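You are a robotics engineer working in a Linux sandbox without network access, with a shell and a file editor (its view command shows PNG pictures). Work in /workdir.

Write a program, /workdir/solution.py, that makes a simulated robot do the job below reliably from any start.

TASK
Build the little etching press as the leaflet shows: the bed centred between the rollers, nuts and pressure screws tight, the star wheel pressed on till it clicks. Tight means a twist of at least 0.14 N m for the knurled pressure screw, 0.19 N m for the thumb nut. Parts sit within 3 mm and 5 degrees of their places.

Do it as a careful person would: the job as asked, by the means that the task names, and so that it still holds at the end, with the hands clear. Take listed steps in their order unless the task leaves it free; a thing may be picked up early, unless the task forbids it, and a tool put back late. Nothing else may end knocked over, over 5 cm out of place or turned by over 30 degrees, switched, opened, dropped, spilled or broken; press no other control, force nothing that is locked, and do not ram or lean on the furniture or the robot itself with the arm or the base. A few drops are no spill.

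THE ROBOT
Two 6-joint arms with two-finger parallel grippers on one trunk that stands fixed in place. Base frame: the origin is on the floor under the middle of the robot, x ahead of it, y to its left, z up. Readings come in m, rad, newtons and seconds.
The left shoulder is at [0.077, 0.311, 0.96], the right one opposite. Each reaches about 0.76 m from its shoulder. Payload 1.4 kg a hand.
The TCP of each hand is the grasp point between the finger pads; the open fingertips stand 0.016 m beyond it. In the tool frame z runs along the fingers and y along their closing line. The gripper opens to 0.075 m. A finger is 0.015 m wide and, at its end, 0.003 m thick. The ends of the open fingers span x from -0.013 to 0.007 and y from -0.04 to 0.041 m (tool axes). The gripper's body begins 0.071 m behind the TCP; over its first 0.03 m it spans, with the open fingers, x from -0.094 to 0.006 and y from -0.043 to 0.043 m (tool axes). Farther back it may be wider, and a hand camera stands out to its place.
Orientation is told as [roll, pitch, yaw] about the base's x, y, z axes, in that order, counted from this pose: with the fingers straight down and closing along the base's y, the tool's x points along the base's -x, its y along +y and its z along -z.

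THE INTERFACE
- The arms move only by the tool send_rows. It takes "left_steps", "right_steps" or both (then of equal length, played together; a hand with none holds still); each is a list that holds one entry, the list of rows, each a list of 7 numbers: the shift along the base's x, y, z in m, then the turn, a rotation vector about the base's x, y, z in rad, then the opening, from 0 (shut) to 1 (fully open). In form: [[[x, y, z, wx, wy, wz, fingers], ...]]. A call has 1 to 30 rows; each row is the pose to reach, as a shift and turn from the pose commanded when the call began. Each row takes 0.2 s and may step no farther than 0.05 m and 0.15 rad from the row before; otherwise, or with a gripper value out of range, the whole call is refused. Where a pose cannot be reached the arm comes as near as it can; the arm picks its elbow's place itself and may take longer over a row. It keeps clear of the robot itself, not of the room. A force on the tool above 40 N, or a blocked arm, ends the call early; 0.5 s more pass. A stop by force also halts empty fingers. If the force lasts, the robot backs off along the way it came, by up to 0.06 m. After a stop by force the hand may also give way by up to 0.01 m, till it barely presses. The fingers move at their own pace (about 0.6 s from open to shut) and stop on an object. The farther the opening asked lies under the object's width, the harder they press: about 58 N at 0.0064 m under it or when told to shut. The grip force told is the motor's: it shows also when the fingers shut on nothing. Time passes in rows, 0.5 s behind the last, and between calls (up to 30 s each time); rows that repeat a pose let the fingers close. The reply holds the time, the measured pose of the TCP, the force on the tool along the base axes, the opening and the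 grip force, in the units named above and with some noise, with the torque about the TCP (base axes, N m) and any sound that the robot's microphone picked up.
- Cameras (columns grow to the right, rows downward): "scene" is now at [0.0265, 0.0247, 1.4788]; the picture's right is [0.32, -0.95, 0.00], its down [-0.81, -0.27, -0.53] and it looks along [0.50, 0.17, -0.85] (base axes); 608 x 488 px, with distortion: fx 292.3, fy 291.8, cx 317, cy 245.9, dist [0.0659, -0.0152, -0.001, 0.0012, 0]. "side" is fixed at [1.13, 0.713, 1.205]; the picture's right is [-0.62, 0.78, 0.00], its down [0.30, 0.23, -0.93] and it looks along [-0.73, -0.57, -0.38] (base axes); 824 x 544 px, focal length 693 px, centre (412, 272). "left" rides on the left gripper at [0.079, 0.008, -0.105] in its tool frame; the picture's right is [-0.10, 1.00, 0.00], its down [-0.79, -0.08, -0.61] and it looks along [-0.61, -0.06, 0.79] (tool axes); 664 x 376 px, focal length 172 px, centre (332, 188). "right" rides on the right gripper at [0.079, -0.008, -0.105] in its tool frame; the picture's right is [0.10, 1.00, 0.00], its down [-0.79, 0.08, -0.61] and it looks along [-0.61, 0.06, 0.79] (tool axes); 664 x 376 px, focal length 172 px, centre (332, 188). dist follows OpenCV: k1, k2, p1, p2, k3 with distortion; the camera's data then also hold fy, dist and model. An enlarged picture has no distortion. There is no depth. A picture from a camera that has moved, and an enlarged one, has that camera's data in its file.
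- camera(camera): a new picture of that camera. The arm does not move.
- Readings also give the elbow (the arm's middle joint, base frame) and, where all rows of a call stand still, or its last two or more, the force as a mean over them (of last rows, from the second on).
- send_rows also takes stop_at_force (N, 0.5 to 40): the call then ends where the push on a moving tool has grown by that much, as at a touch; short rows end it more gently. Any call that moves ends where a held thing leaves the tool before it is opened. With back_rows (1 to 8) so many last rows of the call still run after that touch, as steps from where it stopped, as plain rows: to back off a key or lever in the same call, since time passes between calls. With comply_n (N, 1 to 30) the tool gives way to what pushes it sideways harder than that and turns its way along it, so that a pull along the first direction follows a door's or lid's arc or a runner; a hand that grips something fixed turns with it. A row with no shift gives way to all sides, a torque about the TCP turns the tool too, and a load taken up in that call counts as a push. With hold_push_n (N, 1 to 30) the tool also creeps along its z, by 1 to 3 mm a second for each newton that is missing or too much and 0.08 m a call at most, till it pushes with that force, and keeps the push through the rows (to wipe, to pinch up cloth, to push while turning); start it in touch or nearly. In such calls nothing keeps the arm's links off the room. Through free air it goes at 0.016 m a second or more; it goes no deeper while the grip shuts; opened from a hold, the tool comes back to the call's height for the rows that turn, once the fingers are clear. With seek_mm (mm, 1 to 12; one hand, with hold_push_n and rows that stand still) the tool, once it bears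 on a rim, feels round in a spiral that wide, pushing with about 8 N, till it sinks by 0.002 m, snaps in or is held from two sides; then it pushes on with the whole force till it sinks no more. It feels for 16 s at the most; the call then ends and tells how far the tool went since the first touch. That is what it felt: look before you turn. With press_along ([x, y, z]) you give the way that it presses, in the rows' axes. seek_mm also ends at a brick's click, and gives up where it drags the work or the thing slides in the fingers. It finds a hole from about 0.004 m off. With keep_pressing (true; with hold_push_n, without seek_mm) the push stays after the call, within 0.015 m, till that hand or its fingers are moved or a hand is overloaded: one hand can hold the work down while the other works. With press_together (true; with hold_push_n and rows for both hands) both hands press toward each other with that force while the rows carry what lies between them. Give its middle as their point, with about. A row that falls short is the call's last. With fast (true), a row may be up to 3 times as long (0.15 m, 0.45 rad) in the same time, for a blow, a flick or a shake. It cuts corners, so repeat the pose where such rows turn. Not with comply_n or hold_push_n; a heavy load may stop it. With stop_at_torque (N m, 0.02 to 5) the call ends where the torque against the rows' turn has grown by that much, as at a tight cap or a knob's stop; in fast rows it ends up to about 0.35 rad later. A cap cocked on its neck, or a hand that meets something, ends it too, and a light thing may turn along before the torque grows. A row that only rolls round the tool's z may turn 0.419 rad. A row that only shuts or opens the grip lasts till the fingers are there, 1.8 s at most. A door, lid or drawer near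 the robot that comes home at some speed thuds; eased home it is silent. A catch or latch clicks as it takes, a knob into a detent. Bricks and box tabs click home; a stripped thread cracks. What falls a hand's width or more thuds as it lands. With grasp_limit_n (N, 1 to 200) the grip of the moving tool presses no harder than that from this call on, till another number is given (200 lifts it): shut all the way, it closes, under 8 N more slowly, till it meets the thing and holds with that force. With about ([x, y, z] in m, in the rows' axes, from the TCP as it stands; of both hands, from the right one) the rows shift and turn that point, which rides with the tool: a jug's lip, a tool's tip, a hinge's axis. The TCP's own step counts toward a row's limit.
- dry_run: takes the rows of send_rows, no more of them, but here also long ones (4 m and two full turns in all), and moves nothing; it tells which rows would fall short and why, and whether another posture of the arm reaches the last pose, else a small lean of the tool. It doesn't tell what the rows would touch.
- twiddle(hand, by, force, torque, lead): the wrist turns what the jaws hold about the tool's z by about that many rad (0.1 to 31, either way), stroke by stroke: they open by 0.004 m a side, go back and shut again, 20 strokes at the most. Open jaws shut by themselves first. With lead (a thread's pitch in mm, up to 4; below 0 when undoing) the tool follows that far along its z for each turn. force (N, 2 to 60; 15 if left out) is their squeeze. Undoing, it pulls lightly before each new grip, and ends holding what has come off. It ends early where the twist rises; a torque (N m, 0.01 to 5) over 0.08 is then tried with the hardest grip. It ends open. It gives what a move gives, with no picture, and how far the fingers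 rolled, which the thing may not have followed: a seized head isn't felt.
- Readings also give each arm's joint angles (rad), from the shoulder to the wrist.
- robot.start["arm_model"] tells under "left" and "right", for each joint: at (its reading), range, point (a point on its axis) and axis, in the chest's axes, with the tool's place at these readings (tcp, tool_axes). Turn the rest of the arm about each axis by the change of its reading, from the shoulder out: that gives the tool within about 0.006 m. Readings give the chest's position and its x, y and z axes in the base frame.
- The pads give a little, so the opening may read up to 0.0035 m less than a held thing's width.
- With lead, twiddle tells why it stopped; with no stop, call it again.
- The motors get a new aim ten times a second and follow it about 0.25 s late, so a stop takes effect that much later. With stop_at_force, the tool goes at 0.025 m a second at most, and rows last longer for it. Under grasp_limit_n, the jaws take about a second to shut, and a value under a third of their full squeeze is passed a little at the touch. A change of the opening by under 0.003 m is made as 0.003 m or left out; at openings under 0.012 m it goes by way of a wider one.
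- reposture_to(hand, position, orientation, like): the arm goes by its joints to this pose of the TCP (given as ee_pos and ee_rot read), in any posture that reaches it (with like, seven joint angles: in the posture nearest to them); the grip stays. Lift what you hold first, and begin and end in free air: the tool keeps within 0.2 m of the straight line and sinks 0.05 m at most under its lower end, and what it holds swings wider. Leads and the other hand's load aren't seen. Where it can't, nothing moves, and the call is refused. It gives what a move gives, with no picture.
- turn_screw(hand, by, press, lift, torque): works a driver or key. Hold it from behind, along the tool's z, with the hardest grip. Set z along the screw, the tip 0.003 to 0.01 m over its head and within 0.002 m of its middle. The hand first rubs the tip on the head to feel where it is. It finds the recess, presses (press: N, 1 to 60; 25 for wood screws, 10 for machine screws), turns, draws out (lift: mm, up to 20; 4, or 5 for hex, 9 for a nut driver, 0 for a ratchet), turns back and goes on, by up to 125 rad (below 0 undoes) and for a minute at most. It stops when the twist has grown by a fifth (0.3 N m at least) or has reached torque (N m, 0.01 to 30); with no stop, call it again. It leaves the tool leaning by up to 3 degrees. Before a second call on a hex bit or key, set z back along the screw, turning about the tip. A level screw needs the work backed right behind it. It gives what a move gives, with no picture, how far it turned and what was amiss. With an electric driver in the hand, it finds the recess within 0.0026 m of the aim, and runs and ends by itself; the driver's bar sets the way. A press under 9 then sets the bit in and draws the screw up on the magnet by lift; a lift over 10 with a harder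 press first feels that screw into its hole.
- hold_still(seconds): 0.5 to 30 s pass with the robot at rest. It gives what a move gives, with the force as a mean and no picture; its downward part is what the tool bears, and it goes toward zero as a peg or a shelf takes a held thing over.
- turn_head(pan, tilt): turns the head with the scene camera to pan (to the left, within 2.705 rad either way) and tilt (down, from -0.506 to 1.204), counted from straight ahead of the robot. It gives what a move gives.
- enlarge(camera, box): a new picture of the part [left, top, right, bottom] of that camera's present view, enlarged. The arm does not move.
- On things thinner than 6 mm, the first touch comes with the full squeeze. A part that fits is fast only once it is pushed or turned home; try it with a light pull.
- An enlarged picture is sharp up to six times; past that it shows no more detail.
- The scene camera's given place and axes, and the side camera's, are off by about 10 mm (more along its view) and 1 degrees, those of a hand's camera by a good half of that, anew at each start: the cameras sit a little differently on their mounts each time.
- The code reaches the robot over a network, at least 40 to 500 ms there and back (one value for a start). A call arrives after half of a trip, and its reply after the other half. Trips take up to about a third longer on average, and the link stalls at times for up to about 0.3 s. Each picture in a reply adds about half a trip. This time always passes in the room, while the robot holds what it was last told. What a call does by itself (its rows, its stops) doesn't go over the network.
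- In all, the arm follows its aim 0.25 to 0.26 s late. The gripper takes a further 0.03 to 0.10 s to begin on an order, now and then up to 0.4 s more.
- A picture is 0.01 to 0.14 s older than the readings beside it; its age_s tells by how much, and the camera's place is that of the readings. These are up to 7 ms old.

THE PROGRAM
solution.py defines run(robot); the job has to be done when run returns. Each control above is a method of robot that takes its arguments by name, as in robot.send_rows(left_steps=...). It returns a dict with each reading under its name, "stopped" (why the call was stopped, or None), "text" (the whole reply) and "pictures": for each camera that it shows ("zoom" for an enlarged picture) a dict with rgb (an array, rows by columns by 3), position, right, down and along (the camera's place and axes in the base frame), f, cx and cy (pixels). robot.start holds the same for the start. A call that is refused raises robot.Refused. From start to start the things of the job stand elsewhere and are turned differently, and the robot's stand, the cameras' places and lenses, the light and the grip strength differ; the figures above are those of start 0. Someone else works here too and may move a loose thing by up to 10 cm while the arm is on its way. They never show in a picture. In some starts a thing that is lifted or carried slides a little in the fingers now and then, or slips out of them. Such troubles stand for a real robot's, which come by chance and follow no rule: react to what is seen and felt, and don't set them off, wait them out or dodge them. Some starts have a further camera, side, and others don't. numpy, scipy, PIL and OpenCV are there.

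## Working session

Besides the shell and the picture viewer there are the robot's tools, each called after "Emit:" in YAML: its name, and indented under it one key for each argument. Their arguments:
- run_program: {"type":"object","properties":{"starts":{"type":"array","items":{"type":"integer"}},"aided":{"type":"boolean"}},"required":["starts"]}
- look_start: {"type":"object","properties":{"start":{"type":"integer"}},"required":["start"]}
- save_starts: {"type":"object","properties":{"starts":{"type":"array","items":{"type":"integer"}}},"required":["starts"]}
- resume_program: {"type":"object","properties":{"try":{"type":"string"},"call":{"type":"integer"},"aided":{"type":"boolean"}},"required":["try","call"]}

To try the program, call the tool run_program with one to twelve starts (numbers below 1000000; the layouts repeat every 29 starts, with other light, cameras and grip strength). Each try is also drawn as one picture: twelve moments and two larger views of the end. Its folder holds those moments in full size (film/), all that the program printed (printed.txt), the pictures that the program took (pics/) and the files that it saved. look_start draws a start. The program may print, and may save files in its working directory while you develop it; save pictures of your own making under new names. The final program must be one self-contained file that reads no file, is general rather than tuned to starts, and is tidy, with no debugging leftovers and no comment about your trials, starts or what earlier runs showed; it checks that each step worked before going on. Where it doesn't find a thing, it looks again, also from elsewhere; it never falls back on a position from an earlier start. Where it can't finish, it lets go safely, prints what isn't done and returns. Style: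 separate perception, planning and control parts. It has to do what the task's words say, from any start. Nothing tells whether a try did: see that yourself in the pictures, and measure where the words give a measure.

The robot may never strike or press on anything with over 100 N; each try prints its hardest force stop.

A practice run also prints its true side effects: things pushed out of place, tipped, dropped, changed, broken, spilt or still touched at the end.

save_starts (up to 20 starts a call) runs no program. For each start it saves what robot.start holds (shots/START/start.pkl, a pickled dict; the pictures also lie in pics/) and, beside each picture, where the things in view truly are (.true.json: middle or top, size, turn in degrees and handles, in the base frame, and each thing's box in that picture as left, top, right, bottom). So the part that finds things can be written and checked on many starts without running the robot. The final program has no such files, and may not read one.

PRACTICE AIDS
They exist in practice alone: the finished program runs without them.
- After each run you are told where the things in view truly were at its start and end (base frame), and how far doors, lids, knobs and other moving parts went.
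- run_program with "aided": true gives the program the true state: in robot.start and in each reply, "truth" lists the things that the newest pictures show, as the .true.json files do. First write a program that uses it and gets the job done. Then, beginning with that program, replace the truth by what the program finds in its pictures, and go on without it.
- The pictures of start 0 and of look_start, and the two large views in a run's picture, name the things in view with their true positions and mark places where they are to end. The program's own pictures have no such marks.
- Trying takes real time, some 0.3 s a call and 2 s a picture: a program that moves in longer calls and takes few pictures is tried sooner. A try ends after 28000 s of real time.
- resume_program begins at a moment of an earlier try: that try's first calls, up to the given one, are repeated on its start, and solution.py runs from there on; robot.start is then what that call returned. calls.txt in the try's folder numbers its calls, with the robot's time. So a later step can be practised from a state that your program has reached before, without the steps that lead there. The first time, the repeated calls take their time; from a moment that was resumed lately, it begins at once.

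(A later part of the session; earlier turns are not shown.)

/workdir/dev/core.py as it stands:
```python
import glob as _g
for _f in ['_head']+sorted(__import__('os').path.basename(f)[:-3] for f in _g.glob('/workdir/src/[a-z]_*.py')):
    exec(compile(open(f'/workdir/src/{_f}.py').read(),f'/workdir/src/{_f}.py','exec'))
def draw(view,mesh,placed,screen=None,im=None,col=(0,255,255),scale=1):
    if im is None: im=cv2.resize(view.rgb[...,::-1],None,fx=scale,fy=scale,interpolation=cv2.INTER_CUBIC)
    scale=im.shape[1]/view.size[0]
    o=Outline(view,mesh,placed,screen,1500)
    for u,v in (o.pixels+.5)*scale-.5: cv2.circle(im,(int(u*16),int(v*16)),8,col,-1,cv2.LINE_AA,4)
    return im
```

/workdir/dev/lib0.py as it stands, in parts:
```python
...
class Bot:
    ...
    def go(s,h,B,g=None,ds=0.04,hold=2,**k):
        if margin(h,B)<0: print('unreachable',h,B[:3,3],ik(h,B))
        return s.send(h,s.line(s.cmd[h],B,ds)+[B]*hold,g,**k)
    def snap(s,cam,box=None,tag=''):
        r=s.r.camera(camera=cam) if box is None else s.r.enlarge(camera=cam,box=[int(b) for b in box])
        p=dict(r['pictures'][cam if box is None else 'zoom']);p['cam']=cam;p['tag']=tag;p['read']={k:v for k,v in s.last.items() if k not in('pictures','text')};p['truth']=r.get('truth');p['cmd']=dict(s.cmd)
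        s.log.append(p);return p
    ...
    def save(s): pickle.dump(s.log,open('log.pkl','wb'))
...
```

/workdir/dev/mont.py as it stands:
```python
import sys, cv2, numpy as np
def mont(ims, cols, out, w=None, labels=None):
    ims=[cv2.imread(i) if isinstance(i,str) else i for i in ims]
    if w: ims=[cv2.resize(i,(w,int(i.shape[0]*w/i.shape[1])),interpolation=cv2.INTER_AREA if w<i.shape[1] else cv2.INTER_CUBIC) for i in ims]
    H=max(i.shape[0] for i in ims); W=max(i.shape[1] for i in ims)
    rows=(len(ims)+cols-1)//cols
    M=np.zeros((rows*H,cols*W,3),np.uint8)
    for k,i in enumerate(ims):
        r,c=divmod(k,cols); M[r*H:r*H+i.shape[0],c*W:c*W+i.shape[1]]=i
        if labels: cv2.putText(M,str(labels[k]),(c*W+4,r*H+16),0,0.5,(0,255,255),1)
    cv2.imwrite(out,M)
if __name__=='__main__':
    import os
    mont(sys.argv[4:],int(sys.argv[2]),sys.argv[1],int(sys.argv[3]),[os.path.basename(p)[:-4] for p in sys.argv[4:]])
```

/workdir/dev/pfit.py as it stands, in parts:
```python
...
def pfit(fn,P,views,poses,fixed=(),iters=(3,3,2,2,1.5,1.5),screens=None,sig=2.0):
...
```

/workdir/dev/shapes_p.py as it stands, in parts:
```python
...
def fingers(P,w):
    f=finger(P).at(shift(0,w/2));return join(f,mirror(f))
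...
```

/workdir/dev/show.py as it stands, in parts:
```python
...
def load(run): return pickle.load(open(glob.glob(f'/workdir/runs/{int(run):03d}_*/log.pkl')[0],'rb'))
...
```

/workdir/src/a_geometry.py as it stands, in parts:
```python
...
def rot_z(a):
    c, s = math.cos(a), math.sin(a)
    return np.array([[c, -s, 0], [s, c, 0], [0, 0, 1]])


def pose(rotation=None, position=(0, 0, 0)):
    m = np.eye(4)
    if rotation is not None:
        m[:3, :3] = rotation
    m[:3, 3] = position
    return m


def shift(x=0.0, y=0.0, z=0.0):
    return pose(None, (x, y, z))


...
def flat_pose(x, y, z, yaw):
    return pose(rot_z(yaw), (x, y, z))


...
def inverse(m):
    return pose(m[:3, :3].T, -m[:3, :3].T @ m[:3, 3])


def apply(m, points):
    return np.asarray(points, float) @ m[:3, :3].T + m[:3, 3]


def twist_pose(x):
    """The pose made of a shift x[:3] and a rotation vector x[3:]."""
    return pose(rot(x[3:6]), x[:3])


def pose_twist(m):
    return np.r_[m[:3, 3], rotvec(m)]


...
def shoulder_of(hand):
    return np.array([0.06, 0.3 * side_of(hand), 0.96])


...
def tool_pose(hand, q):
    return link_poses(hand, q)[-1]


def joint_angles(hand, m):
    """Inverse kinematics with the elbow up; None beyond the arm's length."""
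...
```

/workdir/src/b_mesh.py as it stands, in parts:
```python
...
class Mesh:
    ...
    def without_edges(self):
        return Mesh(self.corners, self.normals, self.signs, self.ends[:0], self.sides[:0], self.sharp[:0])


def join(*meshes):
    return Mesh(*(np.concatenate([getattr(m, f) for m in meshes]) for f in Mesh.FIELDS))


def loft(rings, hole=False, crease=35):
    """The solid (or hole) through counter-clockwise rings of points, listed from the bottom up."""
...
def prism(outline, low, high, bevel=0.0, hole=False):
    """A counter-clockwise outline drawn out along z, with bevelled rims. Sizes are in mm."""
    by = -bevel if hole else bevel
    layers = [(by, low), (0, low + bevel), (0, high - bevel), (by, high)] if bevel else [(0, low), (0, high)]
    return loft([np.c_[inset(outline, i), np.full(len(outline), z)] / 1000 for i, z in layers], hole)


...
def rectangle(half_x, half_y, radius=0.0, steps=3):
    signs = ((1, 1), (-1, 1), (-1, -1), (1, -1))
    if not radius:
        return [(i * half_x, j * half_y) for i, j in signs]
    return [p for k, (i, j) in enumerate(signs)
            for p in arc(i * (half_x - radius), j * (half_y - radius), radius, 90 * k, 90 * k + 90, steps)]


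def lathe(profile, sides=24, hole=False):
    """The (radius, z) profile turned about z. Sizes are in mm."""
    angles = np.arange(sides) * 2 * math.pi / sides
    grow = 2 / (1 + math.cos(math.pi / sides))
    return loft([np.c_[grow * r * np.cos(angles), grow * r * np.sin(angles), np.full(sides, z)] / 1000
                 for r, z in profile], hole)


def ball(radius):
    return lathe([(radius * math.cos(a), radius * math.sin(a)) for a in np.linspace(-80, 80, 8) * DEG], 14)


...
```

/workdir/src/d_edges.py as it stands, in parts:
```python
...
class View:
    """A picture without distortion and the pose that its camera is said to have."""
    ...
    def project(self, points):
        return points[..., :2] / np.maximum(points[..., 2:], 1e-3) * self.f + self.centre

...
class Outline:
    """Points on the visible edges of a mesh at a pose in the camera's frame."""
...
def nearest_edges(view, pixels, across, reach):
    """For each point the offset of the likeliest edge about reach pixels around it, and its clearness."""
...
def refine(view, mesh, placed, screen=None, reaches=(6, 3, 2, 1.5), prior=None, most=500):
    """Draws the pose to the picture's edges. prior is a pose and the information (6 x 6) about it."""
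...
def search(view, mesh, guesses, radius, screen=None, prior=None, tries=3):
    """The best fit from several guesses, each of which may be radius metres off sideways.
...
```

View /workdir/dev/v/a.png

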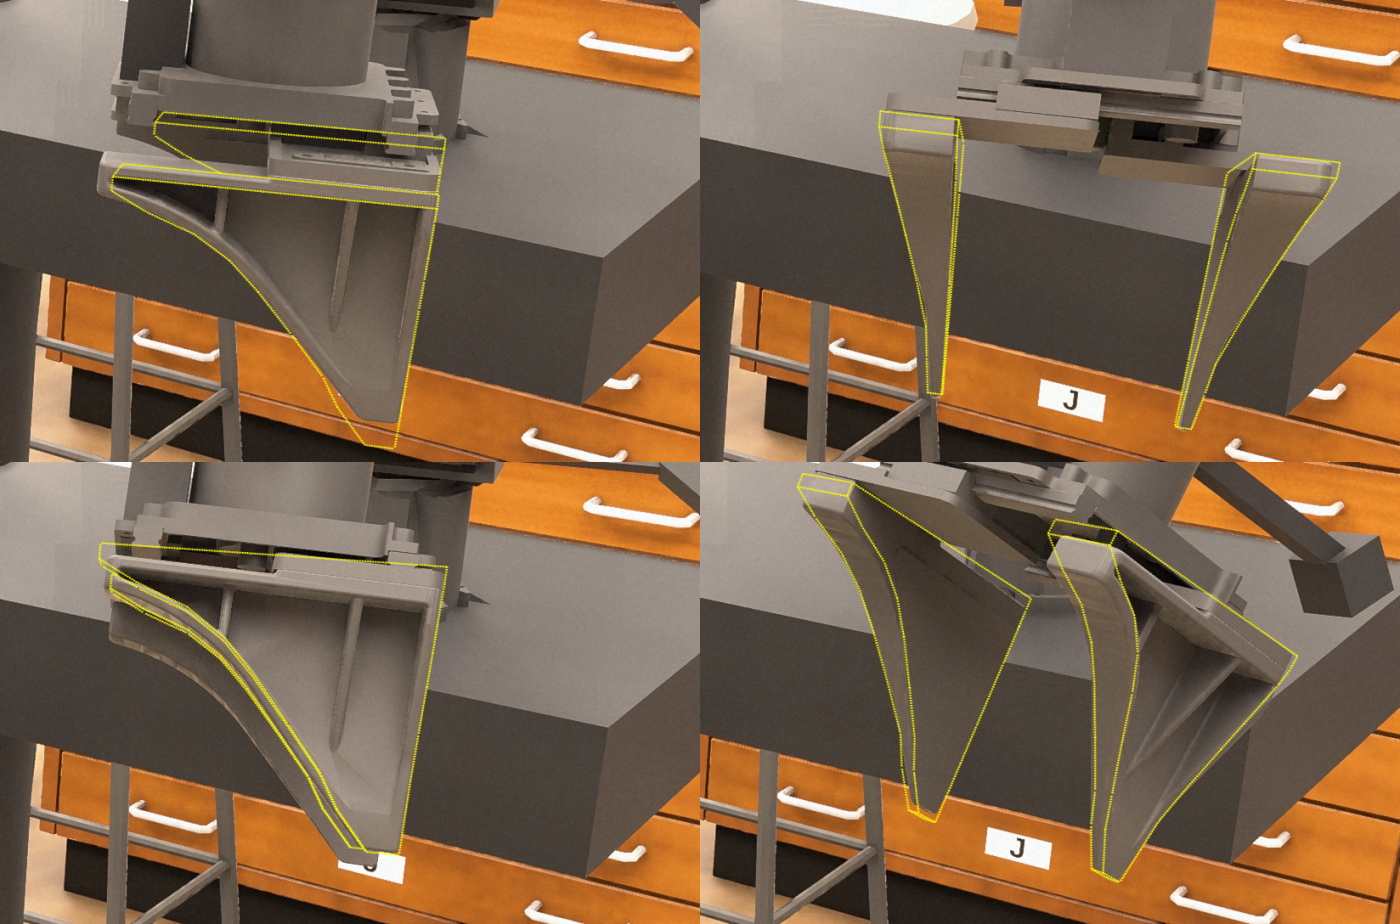

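```bash
cd /workdir/dev; cat > m7.py <<'E'
from shapes_p import *; from show import load; from mont import mont
L=load(9);h='left';k=824/700
def toolof(i):
    r=L[i]['read'];tool=pose(Rotation.from_euler('xyz',r[h+'_ee_rot']).as_matrix()@FINGERS_DOWN,r[h+'_ee_pos'])
    return tool_pose(h,joint_angles(h,tool)+np.array([-3.8,-5,-1.1,-99,-13.4,4.2])*1e-3)
obs=[(0,'tipR',1,399,420),(0,'tipL',1,362,416),(0,'oTP',1,440,172),(0,'oTM',1,102,155),(0,'oLM',1,100,192),(0,'oLP',1,438,195),
(3,'tipR',1,400,851-462),(3,'tipL',1,364,846-462),(3,'tipR',-1,374,864-462),(3,'tipL',-1,342,861-462),(3,'oTP',1,443,575-462),(3,'oTM',1,108,557-462),(3,'oLM',1,108,590-462),(3,'iLM',-1,110,638-462),
(1,'tipL',-1,235,395),(1,'tipL',1,486,430),(1,'oLM',-1,184,152),(1,'iLM',-1,255,157),(1,'iLM',1,554,192),(1,'oLM',1,628,198),(1,'oTM',1,631,163),
(4,'tipL',-1,213,806-462),(4,'tipR',-1,236,818-462),(4,'tipL',1,398,868-462),(4,'tipR',1,418,880-462),(4,'oLP',1,583,680-462),(4,'oLM',1,408,572-462),(4,'iLM',1,355,566-462),(4,'oLM',-1,102,505-462),(4,'iLM',-1,150,510-462)]
names=sorted({o[1] for o in obs});V={i:View(L[i]) for i in (0,1,3,4)}
def res(x):
    P=dict(zip(names,x[:3*len(names)].reshape(-1,3)));e=x[3*len(names):];out=[]
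    for i,n,s,u,v in obs:
        j=list(V).index(i)
        X=apply(toolof(i)@twist_pose(e[3+6*j:9+6*j]),P[n]*[1,s,1])+e[:3]
        out.append((V[i].project(apply(inverse(V[i].told),X))-np.array([u,v])*k)/2)
    return np.concatenate(out+[e[:3]/0.008,(e[3:].reshape(-1,6)/[.002,.002,.002,.01,.01,.01]).ravel()])
x0=np.r_[np.tile([-.03,.04,-.03],len(names)),np.zeros(27)]
r=least_squares(res,x0);print(r.fun.std())
for n,p in zip(names,r.x.reshape(-1,3)):print(n,(p*1e3).round(1))
print((r.x[-27:]*1e3).round(1))
E
python3 m7.py; python3 - <<'E'
import sys; sys.path.insert(0,'/workdir/dev')
from core import *; import pickle
from mont import mont
ims=[]
for s in range(29):
    st=pickle.load(open(f'/workdir/shots/{s}/start.pkl','rb'))
    for h in HANDS:
        if s<3: ims.append(st['pictures'][h]['rgb'][130:376,150:514,::-1].copy())
mont(ims,3,'/workdir/dev/v/a.png',600)
E
```

```text
0.781656200150226
iLM [-86.7  41.2 -54.9]
oLM [-87.3  60.9 -54.7]
oLP [  9.   59.  -64.3]
oTM [-88.2  60.  -65.1]
oTP [  8.8  57.8 -70.9]
tipL [-2.  38.4 10.8]
tipR [ 9.  37.9 10.5]
[ -7.1   9.8   7.9   1.1  -0.1  -0.4  -2.6   0.5   0.1   0.6   0.9   0.
   1.9   3.4 -14.5   0.2  -0.7  -0.1  -0.2  14.  -27.9  -1.9  -0.2   0.4
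  -9.9 -17.8  -8.3]
```

View /workdir/dev/v/a.png

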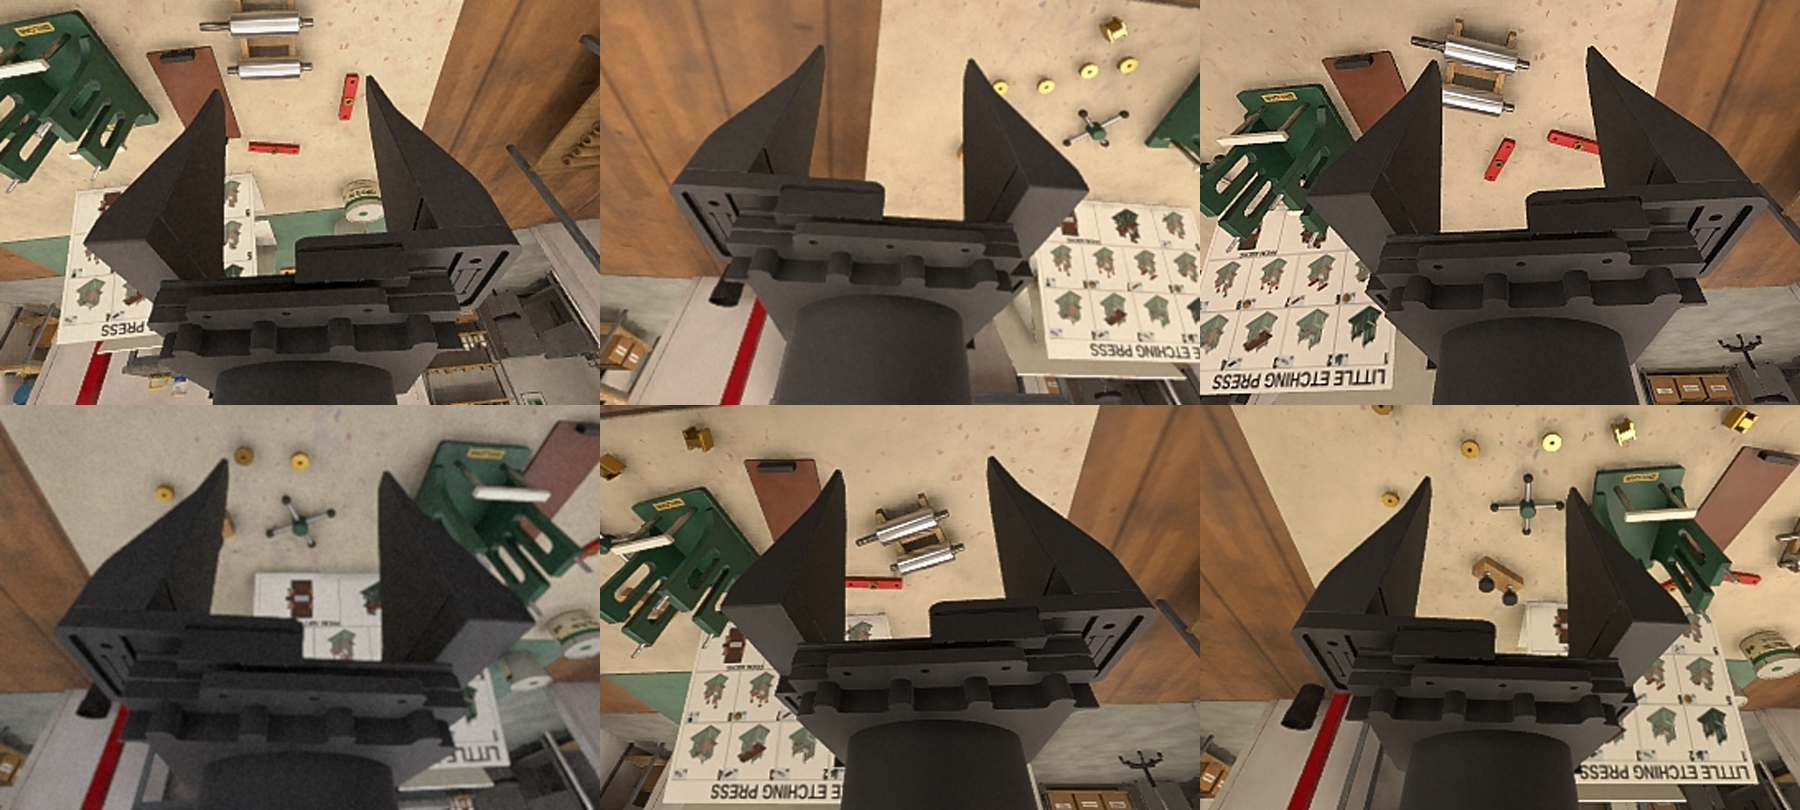

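```bash
cd /workdir/dev; cat >> shapes_p.py <<'E'
ZS=[-59,-50,-44,-36,-26,-16,-6,4,14.5,16]
def finger(P):
    rings=[]
    for j,z in enumerate(ZS):
        lo=P[f'l{j}'];hi=P['h0']+(P['h1']-P['h0'])*(z-16)/(-75)-(P['tr'] if z==16 else 0)
        t=P[f't{j}'];y=P['y0']+P['y1']*(z-16)/-75
        if j==0: z=P['zb']
        rings.append(np.array([(hi,y+t,z),(lo,y+t,z),(lo,y,z),(hi,y,z)])/1000)
    return loft(rings)
FING=dict(zb=-60,h0=5,h1=5,tr=1,y0=0,y1=4)
for j,(l,t) in enumerate(zip([-91,-89,-72,-54,-40,-31,-23,-15,-7,-5],[19,18,16,14,11,8,5.5,4.3,3.3,2.5])): FING[f'l{j}']=l;FING[f't{j}']=t
BODY=prism(rectangle(50,45),-140,-62).at(mm(-44)).without_edges()
E
cat > m8.py <<'E'
from shapes_p import *; from show import load; from mont import mont; import pickle
import pfit as pf
def toolof(r,h): return pose(Rotation.from_euler('xyz',r[h+'_ee_rot']).as_matrix()@FINGERS_DOWN,r[h+'_ee_pos'])
items=[]
for f in ('006_start0','006_start10','007_start12','009_start0'):
    for p in pickle.load(open(f'../runs/{f}/log.pkl','rb')):
        if p['tag']=='fingers': h=p['cam'];v=View(p);items.append((v,inverse(v.told)@toolof(p['read'],h),p['read'][h+'_gripper_width'],h))
n0=len(items)
for s in range(29):
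    st=pickle.load(open(f'../shots/{s}/start.pkl','rb'))
    for h in HANDS:
        p=dict(st['pictures'][h]);p['rgb']=cv2.resize(p['rgb'][130:330,170:494],None,fx=2,fy=2,interpolation=cv2.INTER_CUBIC);p['f']*=2;p['cx']=(p['cx']-170)*2;p['cy']=(p['cy']-130)*2
        v=View(p);items.append((v,inverse(v.told)@toolof(st,h),st[h+'_gripper_width'],h))
P=dict(FING);ps=[];keys=[k for k in P if k not in('h0','l0','l1')]
belief=np.diag(1/np.array([.006]*3+[.012]*3)**2)
def pri(g):
    A=np.eye(6);R=g[:3,:3];t=g[:3,3];A[:3,:3]=R;A[3:,3:]=R
    return (g,A.T@belief@A+0*np.eye(6))
for v,g,w,h in items:
    f=search(v,fingers(P,w),[shift(0,0,d)@g for d in(-.006,0,.006)],0.015,BODY.at(g),prior=lambda p:pri(p));ps.append(f.placed)
for reach in (8,6,6,4,4,3,3,2,2,2):
    n=len(keys);H=np.eye(n)/16;G=np.array([FING[k]-P[k] for k in keys])/16;sc=[]
    for i,(v,g,w,h) in enumerate(items):
        mesh=fingers(P,w);f=refine(v,mesh,ps[i],BODY.at(ps[i]),(reach,),prior=pri(g));ps[i]=f.placed;sc.append(f.score)
        o=Outline(v,mesh,ps[i],BODY.at(ps[i]));off,cl=nearest_edges(v,o.pixels,o.across,reach)
        seen=apply(ps[i],o.points);sl=np.c_[o.across,-(o.across*seen[:,:2]).sum(1)/seen[:,2]];sl=(sl*v.f/seen[:,2:])@ps[i][:3,:3]
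        J=np.array([((m.ends[o.edge,0]+o.share*(m.ends[o.edge,1]-m.ends[o.edge,0])-o.points)*sl).sum(1)/0.05 for m in (fingers({**P,k:P[k]+.05},w) for k in keys)]).T
        K=np.c_[sl,np.cross(o.points,sl)];W=cl/(1+(off/(.6*reach))**2)/4*(1 if i<n0 else .3)*np.where(o.rim,1,.3)
        B=pri(g)[1];gb=B@pose_twist(inverse(ps[i])@g)+(K.T*W)@off;Hi=np.linalg.inv((K.T*W)@K+B);C=(J.T*W)@K
        H+=(J.T*W)@J-C@Hi@C.T;G+=(J.T*W)@off-C@Hi@gb
    d=np.linalg.solve(H,G)
    for j,k in enumerate(keys):P[k]+=d[j]
print(np.round(sc,2));print({k:round(float(v),2) for k,v in P.items()})
E=np.array([pose_twist(inverse(it[1])@p) for it,p in zip(items,ps)])*1e3
np.set_printoptions(precision=1,suppress=True);print(E[:n0]);print('L',E[n0::2].mean(0),E[n0::2].std(0),'R',E[n0+1::2].mean(0),E[n0+1::2].std(0))
mont([draw(items[i][0],fingers(P,items[i][2]),ps[i],BODY.at(ps[i])) for i in (0,3,6,9,11,13)],3,'v/a.png')
E
python3 m8.py
```

```text
[0.71 0.53 0.75 0.69 0.63 0.65 0.74 0.72 0.69 0.68 0.73 0.7  0.64 0.61
 0.67 0.66 0.63 0.67 0.44 0.65 0.64 0.56 0.69 0.66 0.64 0.5  0.74 0.65
 0.62 0.7  0.32 0.64 0.71 0.65 0.67 0.68 0.63 0.56 0.61 0.69 0.41 0.57
 0.69 0.67 0.74 0.63 0.71 0.6  0.59 0.66 0.45 0.63 0.63 0.52 0.68 0.66
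 0.65 0.65 0.66 0.66 0.58 0.45 0.62 0.65 0.7  0.56 0.63 0.52 0.65 0.7 ]
{'zb': -58.93, 'h0': 5.0, 'h1': 8.83, 'tr': -1.04, 'y0': -0.24, 'y1': 2.91, 'l0': -91.0, 't0': 19.22, 'l1': -89.0, 't1': 19.08, 'l2': -71.49, 't2': 17.25, 'l3': -49.36, 't3': 14.59, 'l4': -41.66, 't4': 11.31, 'l5': -33.57, 't5': 7.84, 'l6': -25.71, 't6': 5.52, 'l7': -17.6, 't7': 4.68, 'l8': -6.01, 't8': 3.53, 'l9': -3.33, 't9': 2.47}
[[ -7.7  -3.9  -5.2   7.3  -6.6 -11.8]
 [  2.5  -2.    3.8 -10.5  11.5   1.3]
 [  1.8   5.6   7.   -8.    8.9  -1.1]
 [  2.   -1.3   0.9   4.6   6.6   9.6]
 [  3.8   3.7  -7.9  -0.9   2.6  -3.6]
 [  3.9   3.4  -7.5  -4.    1.2  -6.5]
 [  4.5   3.8  -8.1   2.3  -8.5   2.7]
 [  4.2   3.6  -8.2   1.8  -9.1   1.3]
 [  7.    4.  -12.2   0.4 -17.2   2.1]
 [  7.2   4.  -12.2   2.  -19.    1.2]
 [ -8.   -3.8  -4.9   8.5  -5.4 -10.8]
 [ -6.2  -3.4  -7.6  12.  -20.6  -5.4]]
L [ 0.9  0.8 -2.6 -1.  -0.4 -5.1] [4.6 2.8 4.6 5.2 6.5 8.1] R [ 0.7 -0.2 -3.9  1.7  2.9  2.4] [5.1 3.4 5.3 6.8 5.7 7. ]
```

View /workdir/dev/v/a.png

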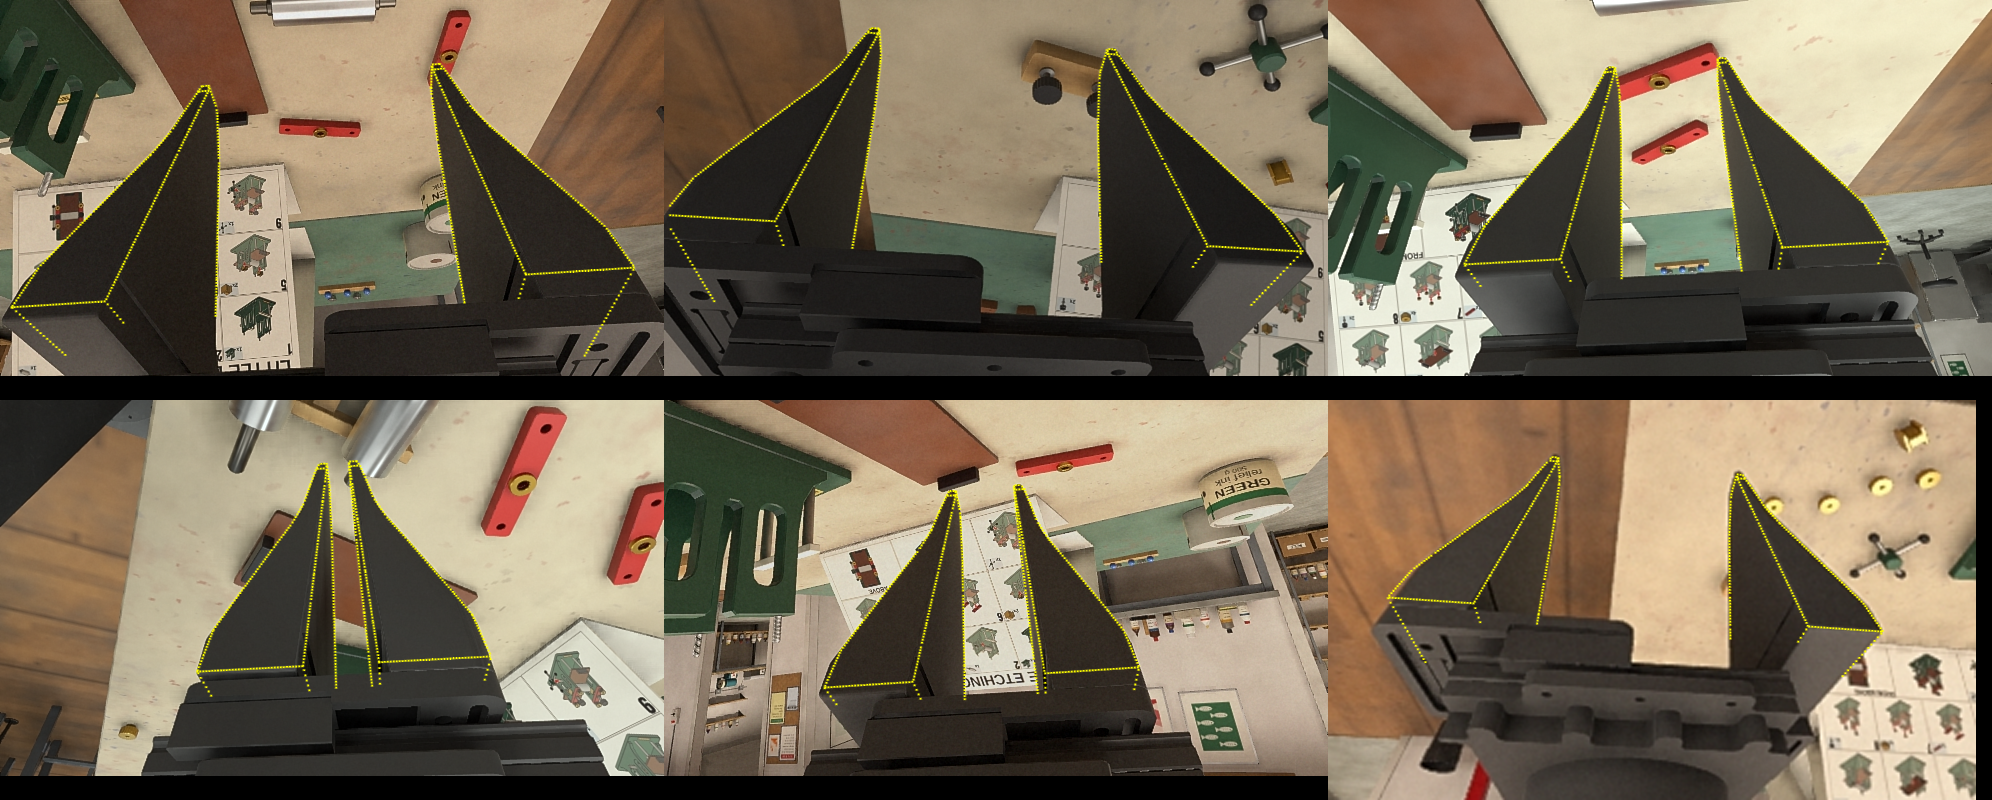

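```bash
cd /workdir; cat > solution.py <<'E'
import sys; sys.path.insert(0,'/workdir/dev')
from lib0 import *
def run(robot):
    b=Bot(robot)
    for h in ('left','right'):
        s=1 if h=='left' else -1
        b.go(h,P((0.40,0.36*s,0.93),-10*s,-5))
        for g in (1,.7,.45,.25,.1):
            b.go(h,b.cmd[h],g,hold=4)
            b.snap(h,[190,140,474,300],'fingers')
    b.save()
E
```

```text
(no output)
```

Emit:
run_program:
  starts: [0,10,3]

```text
start 0: the program ran to its end; ended at 27 s after 22 calls; force stops 0; side effects: none; picture: runs/010_start0/film.png
truly, at the start (base frame, m): press stand middle [0.424, 0.134, 0.825], turned 95.0 degrees; long drive roller middle [0.345, 0.425, 0.765], turned 6.0 degrees; short pressure roller middle [0.422, 0.432, 0.765], turned 167.0 degrees; press bed middle [0.495, 0.295, 0.751], turned -90.0 degrees; bearing block middle [0.317, -0.131, 0.754], turned -45.0 degrees; bridge middle [0.649, 0.407, 0.748], turned -15.0 degrees; bearing block middle [0.497, -0.239, 0.754], turned -16.0 degrees; bridge middle [0.523, 0.562, 0.748], turned 83.0 degrees; knurled pressure screw middle [0.611, -0.204, 0.768], turned -98.0 degrees; thumb nut middle [0.388, -0.128, 0.747], turned -110.0 degrees; thumb nut middle [0.37, -0.072, 0.747], turned -68.0 degrees; knurled pressure screw middle [0.603, -0.263, 0.768], turned -98.0 degrees; thumb nut middle [0.426, -0.184, 0.747], turned -81.0 degrees; thumb nut middle [0.439, -0.259, 0.747], turned -118.0 degrees; star wheel middle [0.511, -0.046, 0.754], turned -39.0 degrees; roller cradle middle [0.384, 0.435, 0.747], turned -94.0 degrees
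truly, at the end (base frame, m): press stand middle [0.424, 0.134, 0.825], turned 95.0 degrees; long drive roller middle [0.345, 0.425, 0.765], turned 6.0 degrees; short pressure roller middle [0.422, 0.432, 0.765], turned 167.0 degrees; press bed middle [0.495, 0.295, 0.751], turned -90.0 degrees; bearing block middle [0.317, -0.131, 0.754], turned -45.0 degrees; bridge middle [0.649, 0.407, 0.748], turned -15.0 degrees; bearing block middle [0.497, -0.239, 0.754], turned -16.0 degrees; bridge middle [0.523, 0.562, 0.748], turned 83.0 degrees; knurled pressure screw middle [0.611, -0.204, 0.768], turned -98.0 degrees; thumb nut middle [0.388, -0.128, 0.747], turned -110.0 degrees; thumb nut middle [0.37, -0.072, 0.747], turned -68.0 degrees; knurled pressure screw middle [0.603, -0.263, 0.768], turned -98.0 degrees; thumb nut middle [0.426, -0.184, 0.747], turned -81.0 degrees; thumb nut middle [0.439, -0.259, 0.747], turned -118.0 degrees; star wheel middle [0.511, -0.046, 0.754], turned -39.0 degrees; roller cradle middle [0.384, 0.435, 0.747], turned -94.0 degrees

start 10: the program ran to its end; ended at 31 s after 22 calls; force stops 0; side effects: none; picture: runs/010_start10/film.png
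truly, at the start (base frame, m): press stand middle [0.404, 0.039, 0.825], turned -98.0 degrees; long drive roller middle [0.293, 0.355, 0.765], turned -2.0 degrees; short pressure roller middle [0.37, 0.35, 0.765], turned 159.0 degrees; press bed middle [0.408, 0.192, 0.751], turned -92.0 degrees; bearing block middle [0.387, -0.415, 0.754], turned -73.0 degrees; bridge middle [0.642, 0.142, 0.748], turned -13.0 degrees; bearing block middle [0.611, -0.005, 0.754], turned 133.0 degrees; bridge middle [0.514, 0.362, 0.748], turned 113.0 degrees; knurled pressure screw middle [0.496, -0.293, 0.768], turned -99.0 degrees; thumb nut middle [0.262, -0.143, 0.747], turned -110.0 degrees; thumb nut middle [0.369, -0.284, 0.747], turned -92.0 degrees; knurled pressure screw middle [0.487, -0.352, 0.768], turned -99.0 degrees; thumb nut middle [0.292, -0.296, 0.747], turned -98.0 degrees; thumb nut middle [0.378, -0.365, 0.747], turned -62.0 degrees; star wheel middle [0.423, -0.146, 0.754], turned -50.0 degrees; roller cradle middle [0.333, 0.359, 0.747], turned -102.0 degrees
truly, at the end (base frame, m): press stand middle [0.404, 0.039, 0.825], turned -98.0 degrees; long drive roller middle [0.293, 0.355, 0.765], turned -2.0 degrees; short pressure roller middle [0.37, 0.35, 0.765], turned 159.0 degrees; press bed middle [0.408, 0.192, 0.751], turned -92.0 degrees; bearing block middle [0.387, -0.415, 0.754], turned -73.0 degrees; bridge middle [0.642, 0.142, 0.748], turned -13.0 degrees; bearing block middle [0.611, -0.005, 0.754], turned 133.0 degrees; bridge middle [0.514, 0.362, 0.748], turned 113.0 degrees; knurled pressure screw middle [0.496, -0.293, 0.768], turned -99.0 degrees; thumb nut middle [0.262, -0.143, 0.747], turned -110.0 degrees; thumb nut middle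 [0.369, -0.284, 0.747], turned -92.0 degrees; knurled pressure screw middle [0.487, -0.352, 0.768], turned -99.0 degrees; thumb nut middle [0.292, -0.296, 0.747], turned -98.0 degrees; thumb nut middle [0.378, -0.365, 0.747], turned -62.0 degrees; star wheel middle [0.423, -0.146, 0.754], turned -50.0 degrees; roller cradle middle [0.333, 0.359, 0.747], turned -102.0 degrees

start 3: the program ran to its end; ended at 25 s after 22 calls; force stops 0; side effects: none; picture: runs/010_start3/film.png
truly, at the start (base frame, m): press stand middle [0.565, 0.089, 0.825], turned 79.0 degrees; long drive roller middle [0.343, 0.442, 0.765], turned -6.0 degrees; short pressure roller middle [0.42, 0.433, 0.765], turned 155.0 degrees; press bed middle [0.48, 0.281, 0.751], turned -99.0 degrees; bearing block middle [0.371, 0.142, 0.754], turned -155.0 degrees; bridge middle [0.541, 0.412, 0.748], turned 116.0 degrees; bearing block middle [0.684, -0.164, 0.754], turned 66.0 degrees; bridge middle [0.69, 0.28, 0.748], turned -136.0 degrees; knurled pressure screw middle [0.601, -0.246, 0.768], turned -58.0 degrees; thumb nut middle [0.341, -0.133, 0.747], turned -110.0 degrees; thumb nut middle [0.322, -0.19, 0.747], turned -122.0 degrees; knurled pressure screw middle [0.633, -0.297, 0.768], turned -58.0 degrees; thumb nut middle [0.35, -0.244, 0.747], turned -53.0 degrees; thumb nut middle [0.432, -0.265, 0.747], turned -86.0 degrees; star wheel middle [0.475, -0.106, 0.754], turned -78.0 degrees; roller cradle middle [0.383, 0.443, 0.747], turned -106.0 degrees
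truly, at the end (base frame, m): press stand middle [0.565, 0.089, 0.825], turned 79.0 degrees; long drive roller middle [0.343, 0.442, 0.765], turned -6.0 degrees; short pressure roller middle [0.42, 0.433, 0.765], turned 155.0 degrees; press bed middle [0.48, 0.281, 0.751], turned -99.0 degrees; bearing block middle [0.371, 0.142, 0.754], turned -155.0 degrees; bridge middle [0.541, 0.412, 0.748], turned 116.0 degrees; bearing block middle [0.684, -0.164, 0.754], turned 66.0 degrees; bridge middle [0.69, 0.28, 0.748], turned -136.0 degrees; knurled pressure screw middle [0.601, -0.246, 0.768], turned -58.0 degrees; thumb nut middle [0.341, -0.133, 0.747], turned -110.0 degrees; thumb nut middle [0.322, -0.19, 0.747], turned -122.0 degrees; knurled pressure screw middle [0.633, -0.297, 0.768], turned -58.0 degrees; thumb nut middle [0.35, -0.244, 0.747], turned -53.0 degrees; thumb nut middle [0.432, -0.265, 0.747], turned -86.0 degrees; star wheel middle [0.475, -0.106, 0.754], turned -78.0 degrees; roller cradle middle [0.383, 0.443, 0.747], turned -106.0 degrees
```

```bash
cd /workdir/dev; cat > m9.py <<'E'
from shapes_p import *; from mont import mont; import pickle,glob
def toolof(r,h): return pose(Rotation.from_euler('xyz',r[h+'_ee_rot']).as_matrix()@FINGERS_DOWN,r[h+'_ee_pos'])
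groups={}
for f in sorted(glob.glob('../runs/010_*'))+['../runs/007_start12']:
    for p in pickle.load(open(f'{f}/log.pkl','rb')):
        if p['tag']=='fingers': h=p['cam'];v=View(p);groups.setdefault((f,h),[]).append((v,inverse(v.told)@toolof(p['read'],h),p['read'][h+'_gripper_width']))
P0={'zb': -58.93, 'h0': 5.0, 'h1': 8.83, 'tr': 0.5, 'y0': -0.24, 'y1': 2.91, 'l0': -91.0, 't0': 19.22, 'l1': -89.0, 't1': 19.08, 'l2': -71.49, 't2': 17.25, 'l3': -49.36, 't3': 14.59, 'l4': -41.66, 't4': 11.31, 'l5': -33.57, 't5': 7.84, 'l6': -25.71, 't6': 5.52, 'l7': -17.6, 't7': 4.68, 'l8': -6.01, 't8': 3.53, 'l9': -4, 't9': 2.47,'dz':0,'dx':0,'wx':0,'wz':0,'sc':0}
P=dict(P0);keys=[k for k in P if k not in('h0','l0','l1','zb')]
def F(P,w):
    m=fingers(P,w*(1+P['sc']/100)).at(mm(P['dx']+P['wx']*(w/.075-.5),0,P['dz']+P['wz']*(w/.075-.5)));return m
belief=np.diag(1/np.array([.006]*3+[.008]*3)**2)
ps={}
for k,its in groups.items():
    v,g,w=its[0];ps[k]=search(v,F(P,w),[shift(0,0,d)@g for d in(-.006,0,.006)],0.015,BODY.at(g),prior=lambda p:(p,belief)).placed
import sys
for name,fx in (('free',()),('rigid',('wx','wz','sc'))):
  for k in fx: P[k]=0
  ks=[k for k in keys if k not in fx]
  for reach in (8,6,6,4,4,3,3,2,2,2):
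    n=len(ks);N=n+6*len(groups);H=np.zeros((N,N));G=np.zeros(N);H[:n,:n]=np.eye(n)/9;G[:n]=np.array([P0[k]-P[k] for k in ks])/9;sc=[]
    for gi,(k,its) in enumerate(groups.items()):
        idx=np.r_[:n,n+6*gi:n+6*gi+6];pl=ps[k]
        H[np.ix_(idx[n:],idx[n:])]+=belief;G[idx[n:]]+=belief@pose_twist(inverse(pl)@its[0][1])
        for v,g,w in its:
            o=Outline(v,F(P,w),pl,BODY.at(pl));off,cl=nearest_edges(v,o.pixels,o.across,reach)
            seen=apply(pl,o.points);sl=np.c_[o.across,-(o.across*seen[:,:2]).sum(1)/seen[:,2]];sl=(sl*v.f/seen[:,2:])@pl[:3,:3]
            J=np.array([((m.ends[o.edge,0]+o.share*(m.ends[o.edge,1]-m.ends[o.edge,0])-o.points)*sl).sum(1)/0.05 for m in (F({**P,k:P[k]+.05},w) for k in ks)]).T
            J=np.c_[J,sl,np.cross(o.points,sl)];use=o.rim&(o.points[:,2]>-.055);W=cl/(1+(off/(.6*reach))**2)/4*use
            H[np.ix_(idx,idx)]+=(J.T*W)@J;G[idx]+=(J.T*W)@off;sc.append(np.median(np.abs(off[use])))
    d=np.linalg.solve(H,G)
    for j,k in enumerate(ks):P[k]+=d[j]
    for gi,k in enumerate(groups): ps[k]=ps[k]@twist_pose(d[n+6*gi:n+6*gi+6])
  print(name,np.mean(sc),{k:round(float(v),2) for k,v in P.items()})
  np.set_printoptions(precision=1,suppress=True)
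  for k in groups: print(k,pose_twist(inverse(groups[k][0][1])@ps[k])*1e3)
k=list(groups)[0];k2=list(groups)[3]
mont([draw(v,F(P,w),ps[kk],BODY.at(ps[kk])) for kk in (k,k2) for v,g,w in groups[kk][::2]],3,'v/a.png')
E
python3 m9.py
```

```text
free 0.5582654628799193 {'zb': -58.93, 'h0': 5.0, 'h1': 6.06, 'tr': -1.21, 'y0': -0.17, 'y1': 3.7, 'l0': -91.0, 't0': 20.91, 'l1': -89.0, 't1': 20.59, 'l2': -71.49, 't2': 18.89, 'l3': -52.56, 't3': 16.02, 'l4': -44.44, 't4': 12.47, 'l5': -35.99, 't5': 8.77, 'l6': -27.48, 't6': 5.83, 'l7': -19.11, 't7': 4.84, 'l8': -6.46, 't8': 3.52, 'l9': -3.92, 't9': 2.53, 'dz': -1.43, 'dx': 1.42, 'wx': 0.16, 'wz': -0.22, 'sc': -1.78}
('../runs/010_start0', 'left') [-7.4 -3.5 -6.3  5.6 -8.3 -6.2]
('../runs/010_start0', 'right') [ 1.6 -2.2  6.2 -3.8  8.   1.2]
('../runs/010_start10', 'left') [ 2.3  5.9  4.8 -9.5  1.   2.7]
('../runs/010_start10', 'right') [ 2.1 -1.1 -0.7  4.9  1.5  3.9]
('../runs/010_start3', 'left') [  5.7  -0.5  -2.2 -27.1   5.8 -11.3]
('../runs/010_start3', 'right') [-2.1  4.9  1.4 13.3  3.3 -3.9]
('../runs/007_start12', 'left') [ 3.7  4.  -9.1 -0.7 -6.4  1.4]
rigid 0.5559525358387165 {'zb': -58.93, 'h0': 5.0, 'h1': 6.07, 'tr': -1.26, 'y0': -0.2, 'y1': 3.76, 'l0': -91.0, 't0': 21.64, 'l1': -89.0, 't1': 20.67, 'l2': -71.49, 't2': 18.86, 'l3': -53.01, 't3': 15.98, 'l4': -44.85, 't4': 12.44, 'l5': -36.38, 't5': 8.73, 'l6': -27.87, 't6': 5.87, 'l7': -19.39, 't7': 4.9, 'l8': -6.68, 't8': 3.59, 'l9': -4.27, 't9': 2.6, 'dz': -0.28, 'dx': 0.66, 'wx': 0.0, 'wz': 0.0, 'sc': 0.0}
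('../runs/010_start0', 'left') [-8.  -3.7 -5.6  5.6 -7.7 -5.8]
('../runs/010_start0', 'right') [ 1.2 -2.1  7.  -4.   8.6  0.8]
('../runs/010_start10', 'left') [ 1.9  5.9  5.7 -9.3  1.5  2.9]
('../runs/010_start10', 'right') [ 1.7 -1.   0.   4.8  2.1  3.5]
('../runs/010_start3', 'left') [  5.3  -0.7  -2.  -31.6   2.7 -11.1]
('../runs/010_start3', 'right') [-2.6  5.1  2.2 13.2  4.  -4.4]
('../runs/007_start12', 'left') [ 3.3  3.9 -8.5 -0.6 -5.9  1.6]
```

```bash
cd /workdir/dev
cat >> shapes_p.py <<'E'
def roller(P,long=False):
    e=P['e'];n=-P['el'] if long else -e;b=P['b'];c=P['c'];r=P['r'];s=P['s'];k=P['k'];v=P['v']
    return lathe([(s-.8,n),(s,n+.8),(s,-c),(k,-c),(k,-b),(r-v,-b),(r,-b+v),(r,b-v),(r-v,b),(k,b),(k,c),(s,c),(s,e-.8),(s-.8,e)],32).at(Z_TO_Y)
ROLL=dict(e=66,el=90,b=46,c=51,r=18,s=6,k=8,v=1)
def bed(P):
    h=prism(rectangle(P['hw'],P['hl'],1.5,1),P['t'],P['hz'],P['hb']).at(mm(P['hx']))
    return join(prism(rectangle(P['l'],P['w'],P['r']),0,P['t']),h,h.at(HALF_TURN))
BED=dict(l=110,w=50.5,r=3,t=5,hw=5,hl=25,hz=22,hb=1,hx=99)
def block(P):
    fl=prism(rectangle(P['fw'],(P['fz1']-P['fz0'])/2),-(P['y1']-P['y0'])/2,(P['y1']-P['y0'])/2).at(UPRIGHT).at(mm(0,(P['y1']+P['y0'])/2,(P['fz1']+P['fz0'])/2))
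    w=P['w'];web=prism([(w-P['c'],0),(w,P['c']),(w,P['h']-P['c2']),(w-P['c2'],P['h']),(-w+P['c2'],P['h']),(-w,P['h']-P['c2']),(-w,P['c']),(-w+P['c'],0)],-P['y0'],P['y0']).at(UPRIGHT)
    return join(fl,fl.at(HALF_TURN),web)
BLOCK=dict(fw=13,fz0=2,fz1=25,y0=7.7,y1=11.5,w=6,c=1.5,c2=1,h=27.5)
def bridge(P):
    ho=lathe([(P['hr'],0),(P['hr'],P['t'])],14,hole=True)
    return join(prism(rectangle(P['l'],P['w'],P['r']),0,P['t']),ho.at(mm(P['hx'])),ho.at(mm(-P['hx'])),lathe([(P['br'],P['t']),(P['br'],P['bz'])],20),lathe([(P['bh'],P['t']),(P['bh'],P['bz'])],16,hole=True))
BRIDGE=dict(l=55,w=11,r=4,t=12,hr=3.5,hx=44,br=9,bz=16,bh=4.2)
def nut(P):
    return join(lathe([(P['c'],0),(P['c'],P['z0']),(P['r'],P['z0']),(P['r'],P['z1'])],28),lathe([(P['h'],0),(P['h'],P['z1'])],14,hole=True))
NUT=dict(c=8,z0=4,r=12.8,z1=15,h=3.2)
def screw(P):
    return lathe([(P['t'],0),(P['t'],P['f0']),(P['f'],P['f0']),(P['f'],P['f1']),(P['n'],P['f1']),(P['n'],P['z0']),(P['r'],P['z0']),(P['r'],51)],28)
SCREW=dict(t=4,f0=21,f1=23,f=8,n=4.2,z0=38,r=14.3)
def holder(P): return prism(rectangle(P['hl'],P['hw'],2,1),0,P['hh'])
def screws(P): s=screw(P);return join(holder(P),s.at(mm(P['d'],0,2)),s.at(mm(-P['d'],0,2)))
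SCREWS=dict(SCREW,hl=50,hw=16,hh=22,d=30)
def wheel(P):
    arm=join(lathe([(P['s'],P['r']-1),(P['s'],P['R']-4)],10).at(Z_TO_X),ball(P['b']).at(mm(P['R']))).at(mm(0,0,P['z']))
    return join(lathe([(P['r'],P['z0']),(P['r'],P['h']-P['c']),(P['r']-P['c'],P['h'])],24),*(arm.at(pose(rot_z(k*math.pi/2))) for k in range(4)))
WHEEL=dict(s=3.2,r=11,R=54.5,b=7.5,z=8,z0=0,h=27,c=2)
E
cat > m10.py <<'E'
from shapes_p import *; from pfit import pfit; from show import load; from mont import mont; import json,sys
L=load(5)
CAL={'left':([-3.8,1.2,-1.1,-98.8,-13.4,4.2],[0.8,-7.4,-2.5,12,8.9,1.5],[21.7,-3.9,-6.4,1.5,11.7,-6.7]),'right':([0.4,-2.3,7.7,19.9,19.7,-23.5],[0,5.9,-6.1,-11.3,7.6,-23.8],[-12.6,-5.6,-2.1,-7.8,15.6,-3.2])}
MT={'left':twist_pose([0.0796,0.0087,-0.1065,-0.49638,-0.54733,1.60166]),'right':twist_pose([0.07937,-0.00771,-0.10562,-0.53348,-0.48365,1.41519])}
import pickle;D=pickle.load(open('kin_data.pkl','rb'));CC={}
for h in HANDS:
    ds=[d for d in D[0,h] if d['score']>.65];Q=[joint_angles(h,d['told']@inverse(MT[h])) for d in ds]
    def cam(x,q,h=h): return shift(*shoulder_of(h))@twist_pose(x[12:18])@shift(*-shoulder_of(h))@tool_pose(h,q+x[:6])@MT[h]@twist_pose(x[6:12])
    r=least_squares(lambda x:np.concatenate([pose_twist(inverse(d['S'])@cam(x,q)@d['placed'])*[1e3,1e3,1e3,200,200,200] for q,d in zip(Q,ds)]+[x*30]),np.zeros(18),loss='soft_l1');CC[h]=(cam,r.x)
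def camera(p):
    v=View(p);h=p['cam']
    if h=='side': return v,v.told@twist_pose([.0013,-.0027,.0013,-.005,-.007,.004])
    return v,CC[h][0](CC[h][1],joint_angles(h,v.told@inverse(MT[h])))
def zoomp(i):
    j=json.load(open(f'../runs/001_start0/pics/{i:03d}_zoom.json'));j['rgb']=cv2.imread(f'../runs/001_start0/pics/{i:03d}_zoom.png')[...,::-1];j['cam']='side';return j
def go(fn,P,obs,fixed,rad=0.008,yaws=(0,)):
    V=[];ps=[];mesh=fn(P)
    for p,W in obs:
        v,C=camera(p);g=inverse(C)@W
        f=search(v,mesh,[g@pose(rot_z(a*DEG)) for a in yaws],rad,prior=lambda p:(p,np.diag(1/np.array([.003]*3+[.01,.01,.03])**2)));V.append(v);ps.append(f.placed)
    P,ps=pfit(fn,P,V,ps,fixed=fixed,iters=(8,6,6,4,4,3,3,2,2,2))
    out=[]
    for v,p in zip(V,ps):
        im=draw(v,fn(P),p);o=Outline(v,fn(P),p).pixels;c=(o.max(0)+o.min(0))/2;s=np.ptp(o,axis=0).max()*.6
        out.append(cv2.warpAffine(im,np.array([[160/s,0,160-c[0]*160/s],[0,160/s,160-c[1]*160/s]]),(320,320),flags=cv2.INTER_LINEAR))
    return out
F=lambda x,y,z,a:flat_pose(x,y,z,a*DEG)
ims=[]
W=F(.345,.425,.765,6)@mm(0,12);ims+=go(lambda P:roller(P,True),ROLL,[(L[i],W) for i in(3,27,29,31)],('e',),yaws=(0,-10,-12))[:2]
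W=F(.422,.432,.765,-13);ims+=go(roller,ROLL,[(L[i],W) for i in(3,27,29,31)],('e','el'),yaws=(0,10,20,26))[:2]
W=F(.495,.295,.74,0);ims+=go(bed,BED,[(L[i],W) for i in(4,33,35)]+[(zoomp(10),W)],('l',))[:2]
W=F(.497,-.239,.74,-16+90);ims+=go(block,BLOCK,[(L[i],W) for i in(41,43,45,7)],('fw',),yaws=(0,90))
W=F(.523,.562,.74,83+90);ims+=go(bridge,BRIDGE,[(L[37],W),(L[39],W),(L[5],F(.649,.407,.74,75)),(zoomp(10),W)],('l',))[:3]
ims+=go(nut,NUT,[(L[47],F(.439,-.259,.74,0)),(L[7],F(.426,-.184,.74,0)),(L[7],F(.388,-.128,.74,0))],('z1',))[:2]
W=F(.607,-.2335,.74,82);ims+=go(screws,SCREWS,[(L[i],W) for i in(49,51)],('d',))
W=F(.511,-.046,.74,-39);ims+=go(wheel,WHEEL,[(L[i],W) for i in(6,53,55)],('R','z0'))[::2]
mont(ims,5,'v/a.png')
E
python3 m10.py
```

```text
[0.84, 0.83, 0.69, 0.84]
el=90.42, b=45.13, c=50.17, r=18.04, s=5.80, k=7.87, v=0.02
[0.8, 0.77, 0.86, 0.87]
b=45.03, c=50.06, r=17.96, s=5.81, k=7.74, v=0.01
[0.73, 0.9, 0.78, 0.79]
w=48.41, r=9.31(~0.4), t=4.61, hw=4.64, hl=24.14, hz=19.92, hb=0.10, hx=99.47
[0.62, 0.74, 0.65, 0.72]
fz0=0.62, fz1=23.55, y0=7.88, y1=11.80, w=5.90, c=0.08, c2=0.03, h=27.35
[0.58, 0.65, 0.9, 0.88]
w=10.94, r=3.96, t=10.92, hr=3.42, hx=43.99, br=9.46, bz=14.94, bh=4.28
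[0.78, 0.89, 0.89]
c=7.60, z0=5.04, r=13.22, h=3.07
[0.54, 0.42]
t=2.31(~0.7), f0=22.23, f1=22.40, f=8.88, n=3.85, z0=38.80, r=14.58, hl=51.30, hw=18.66, hh=22.52
[0.53, 0.46, 0.69]
s=3.47, r=12.94, b=7.75, z=6.81, h=26.27, c=1.98
```

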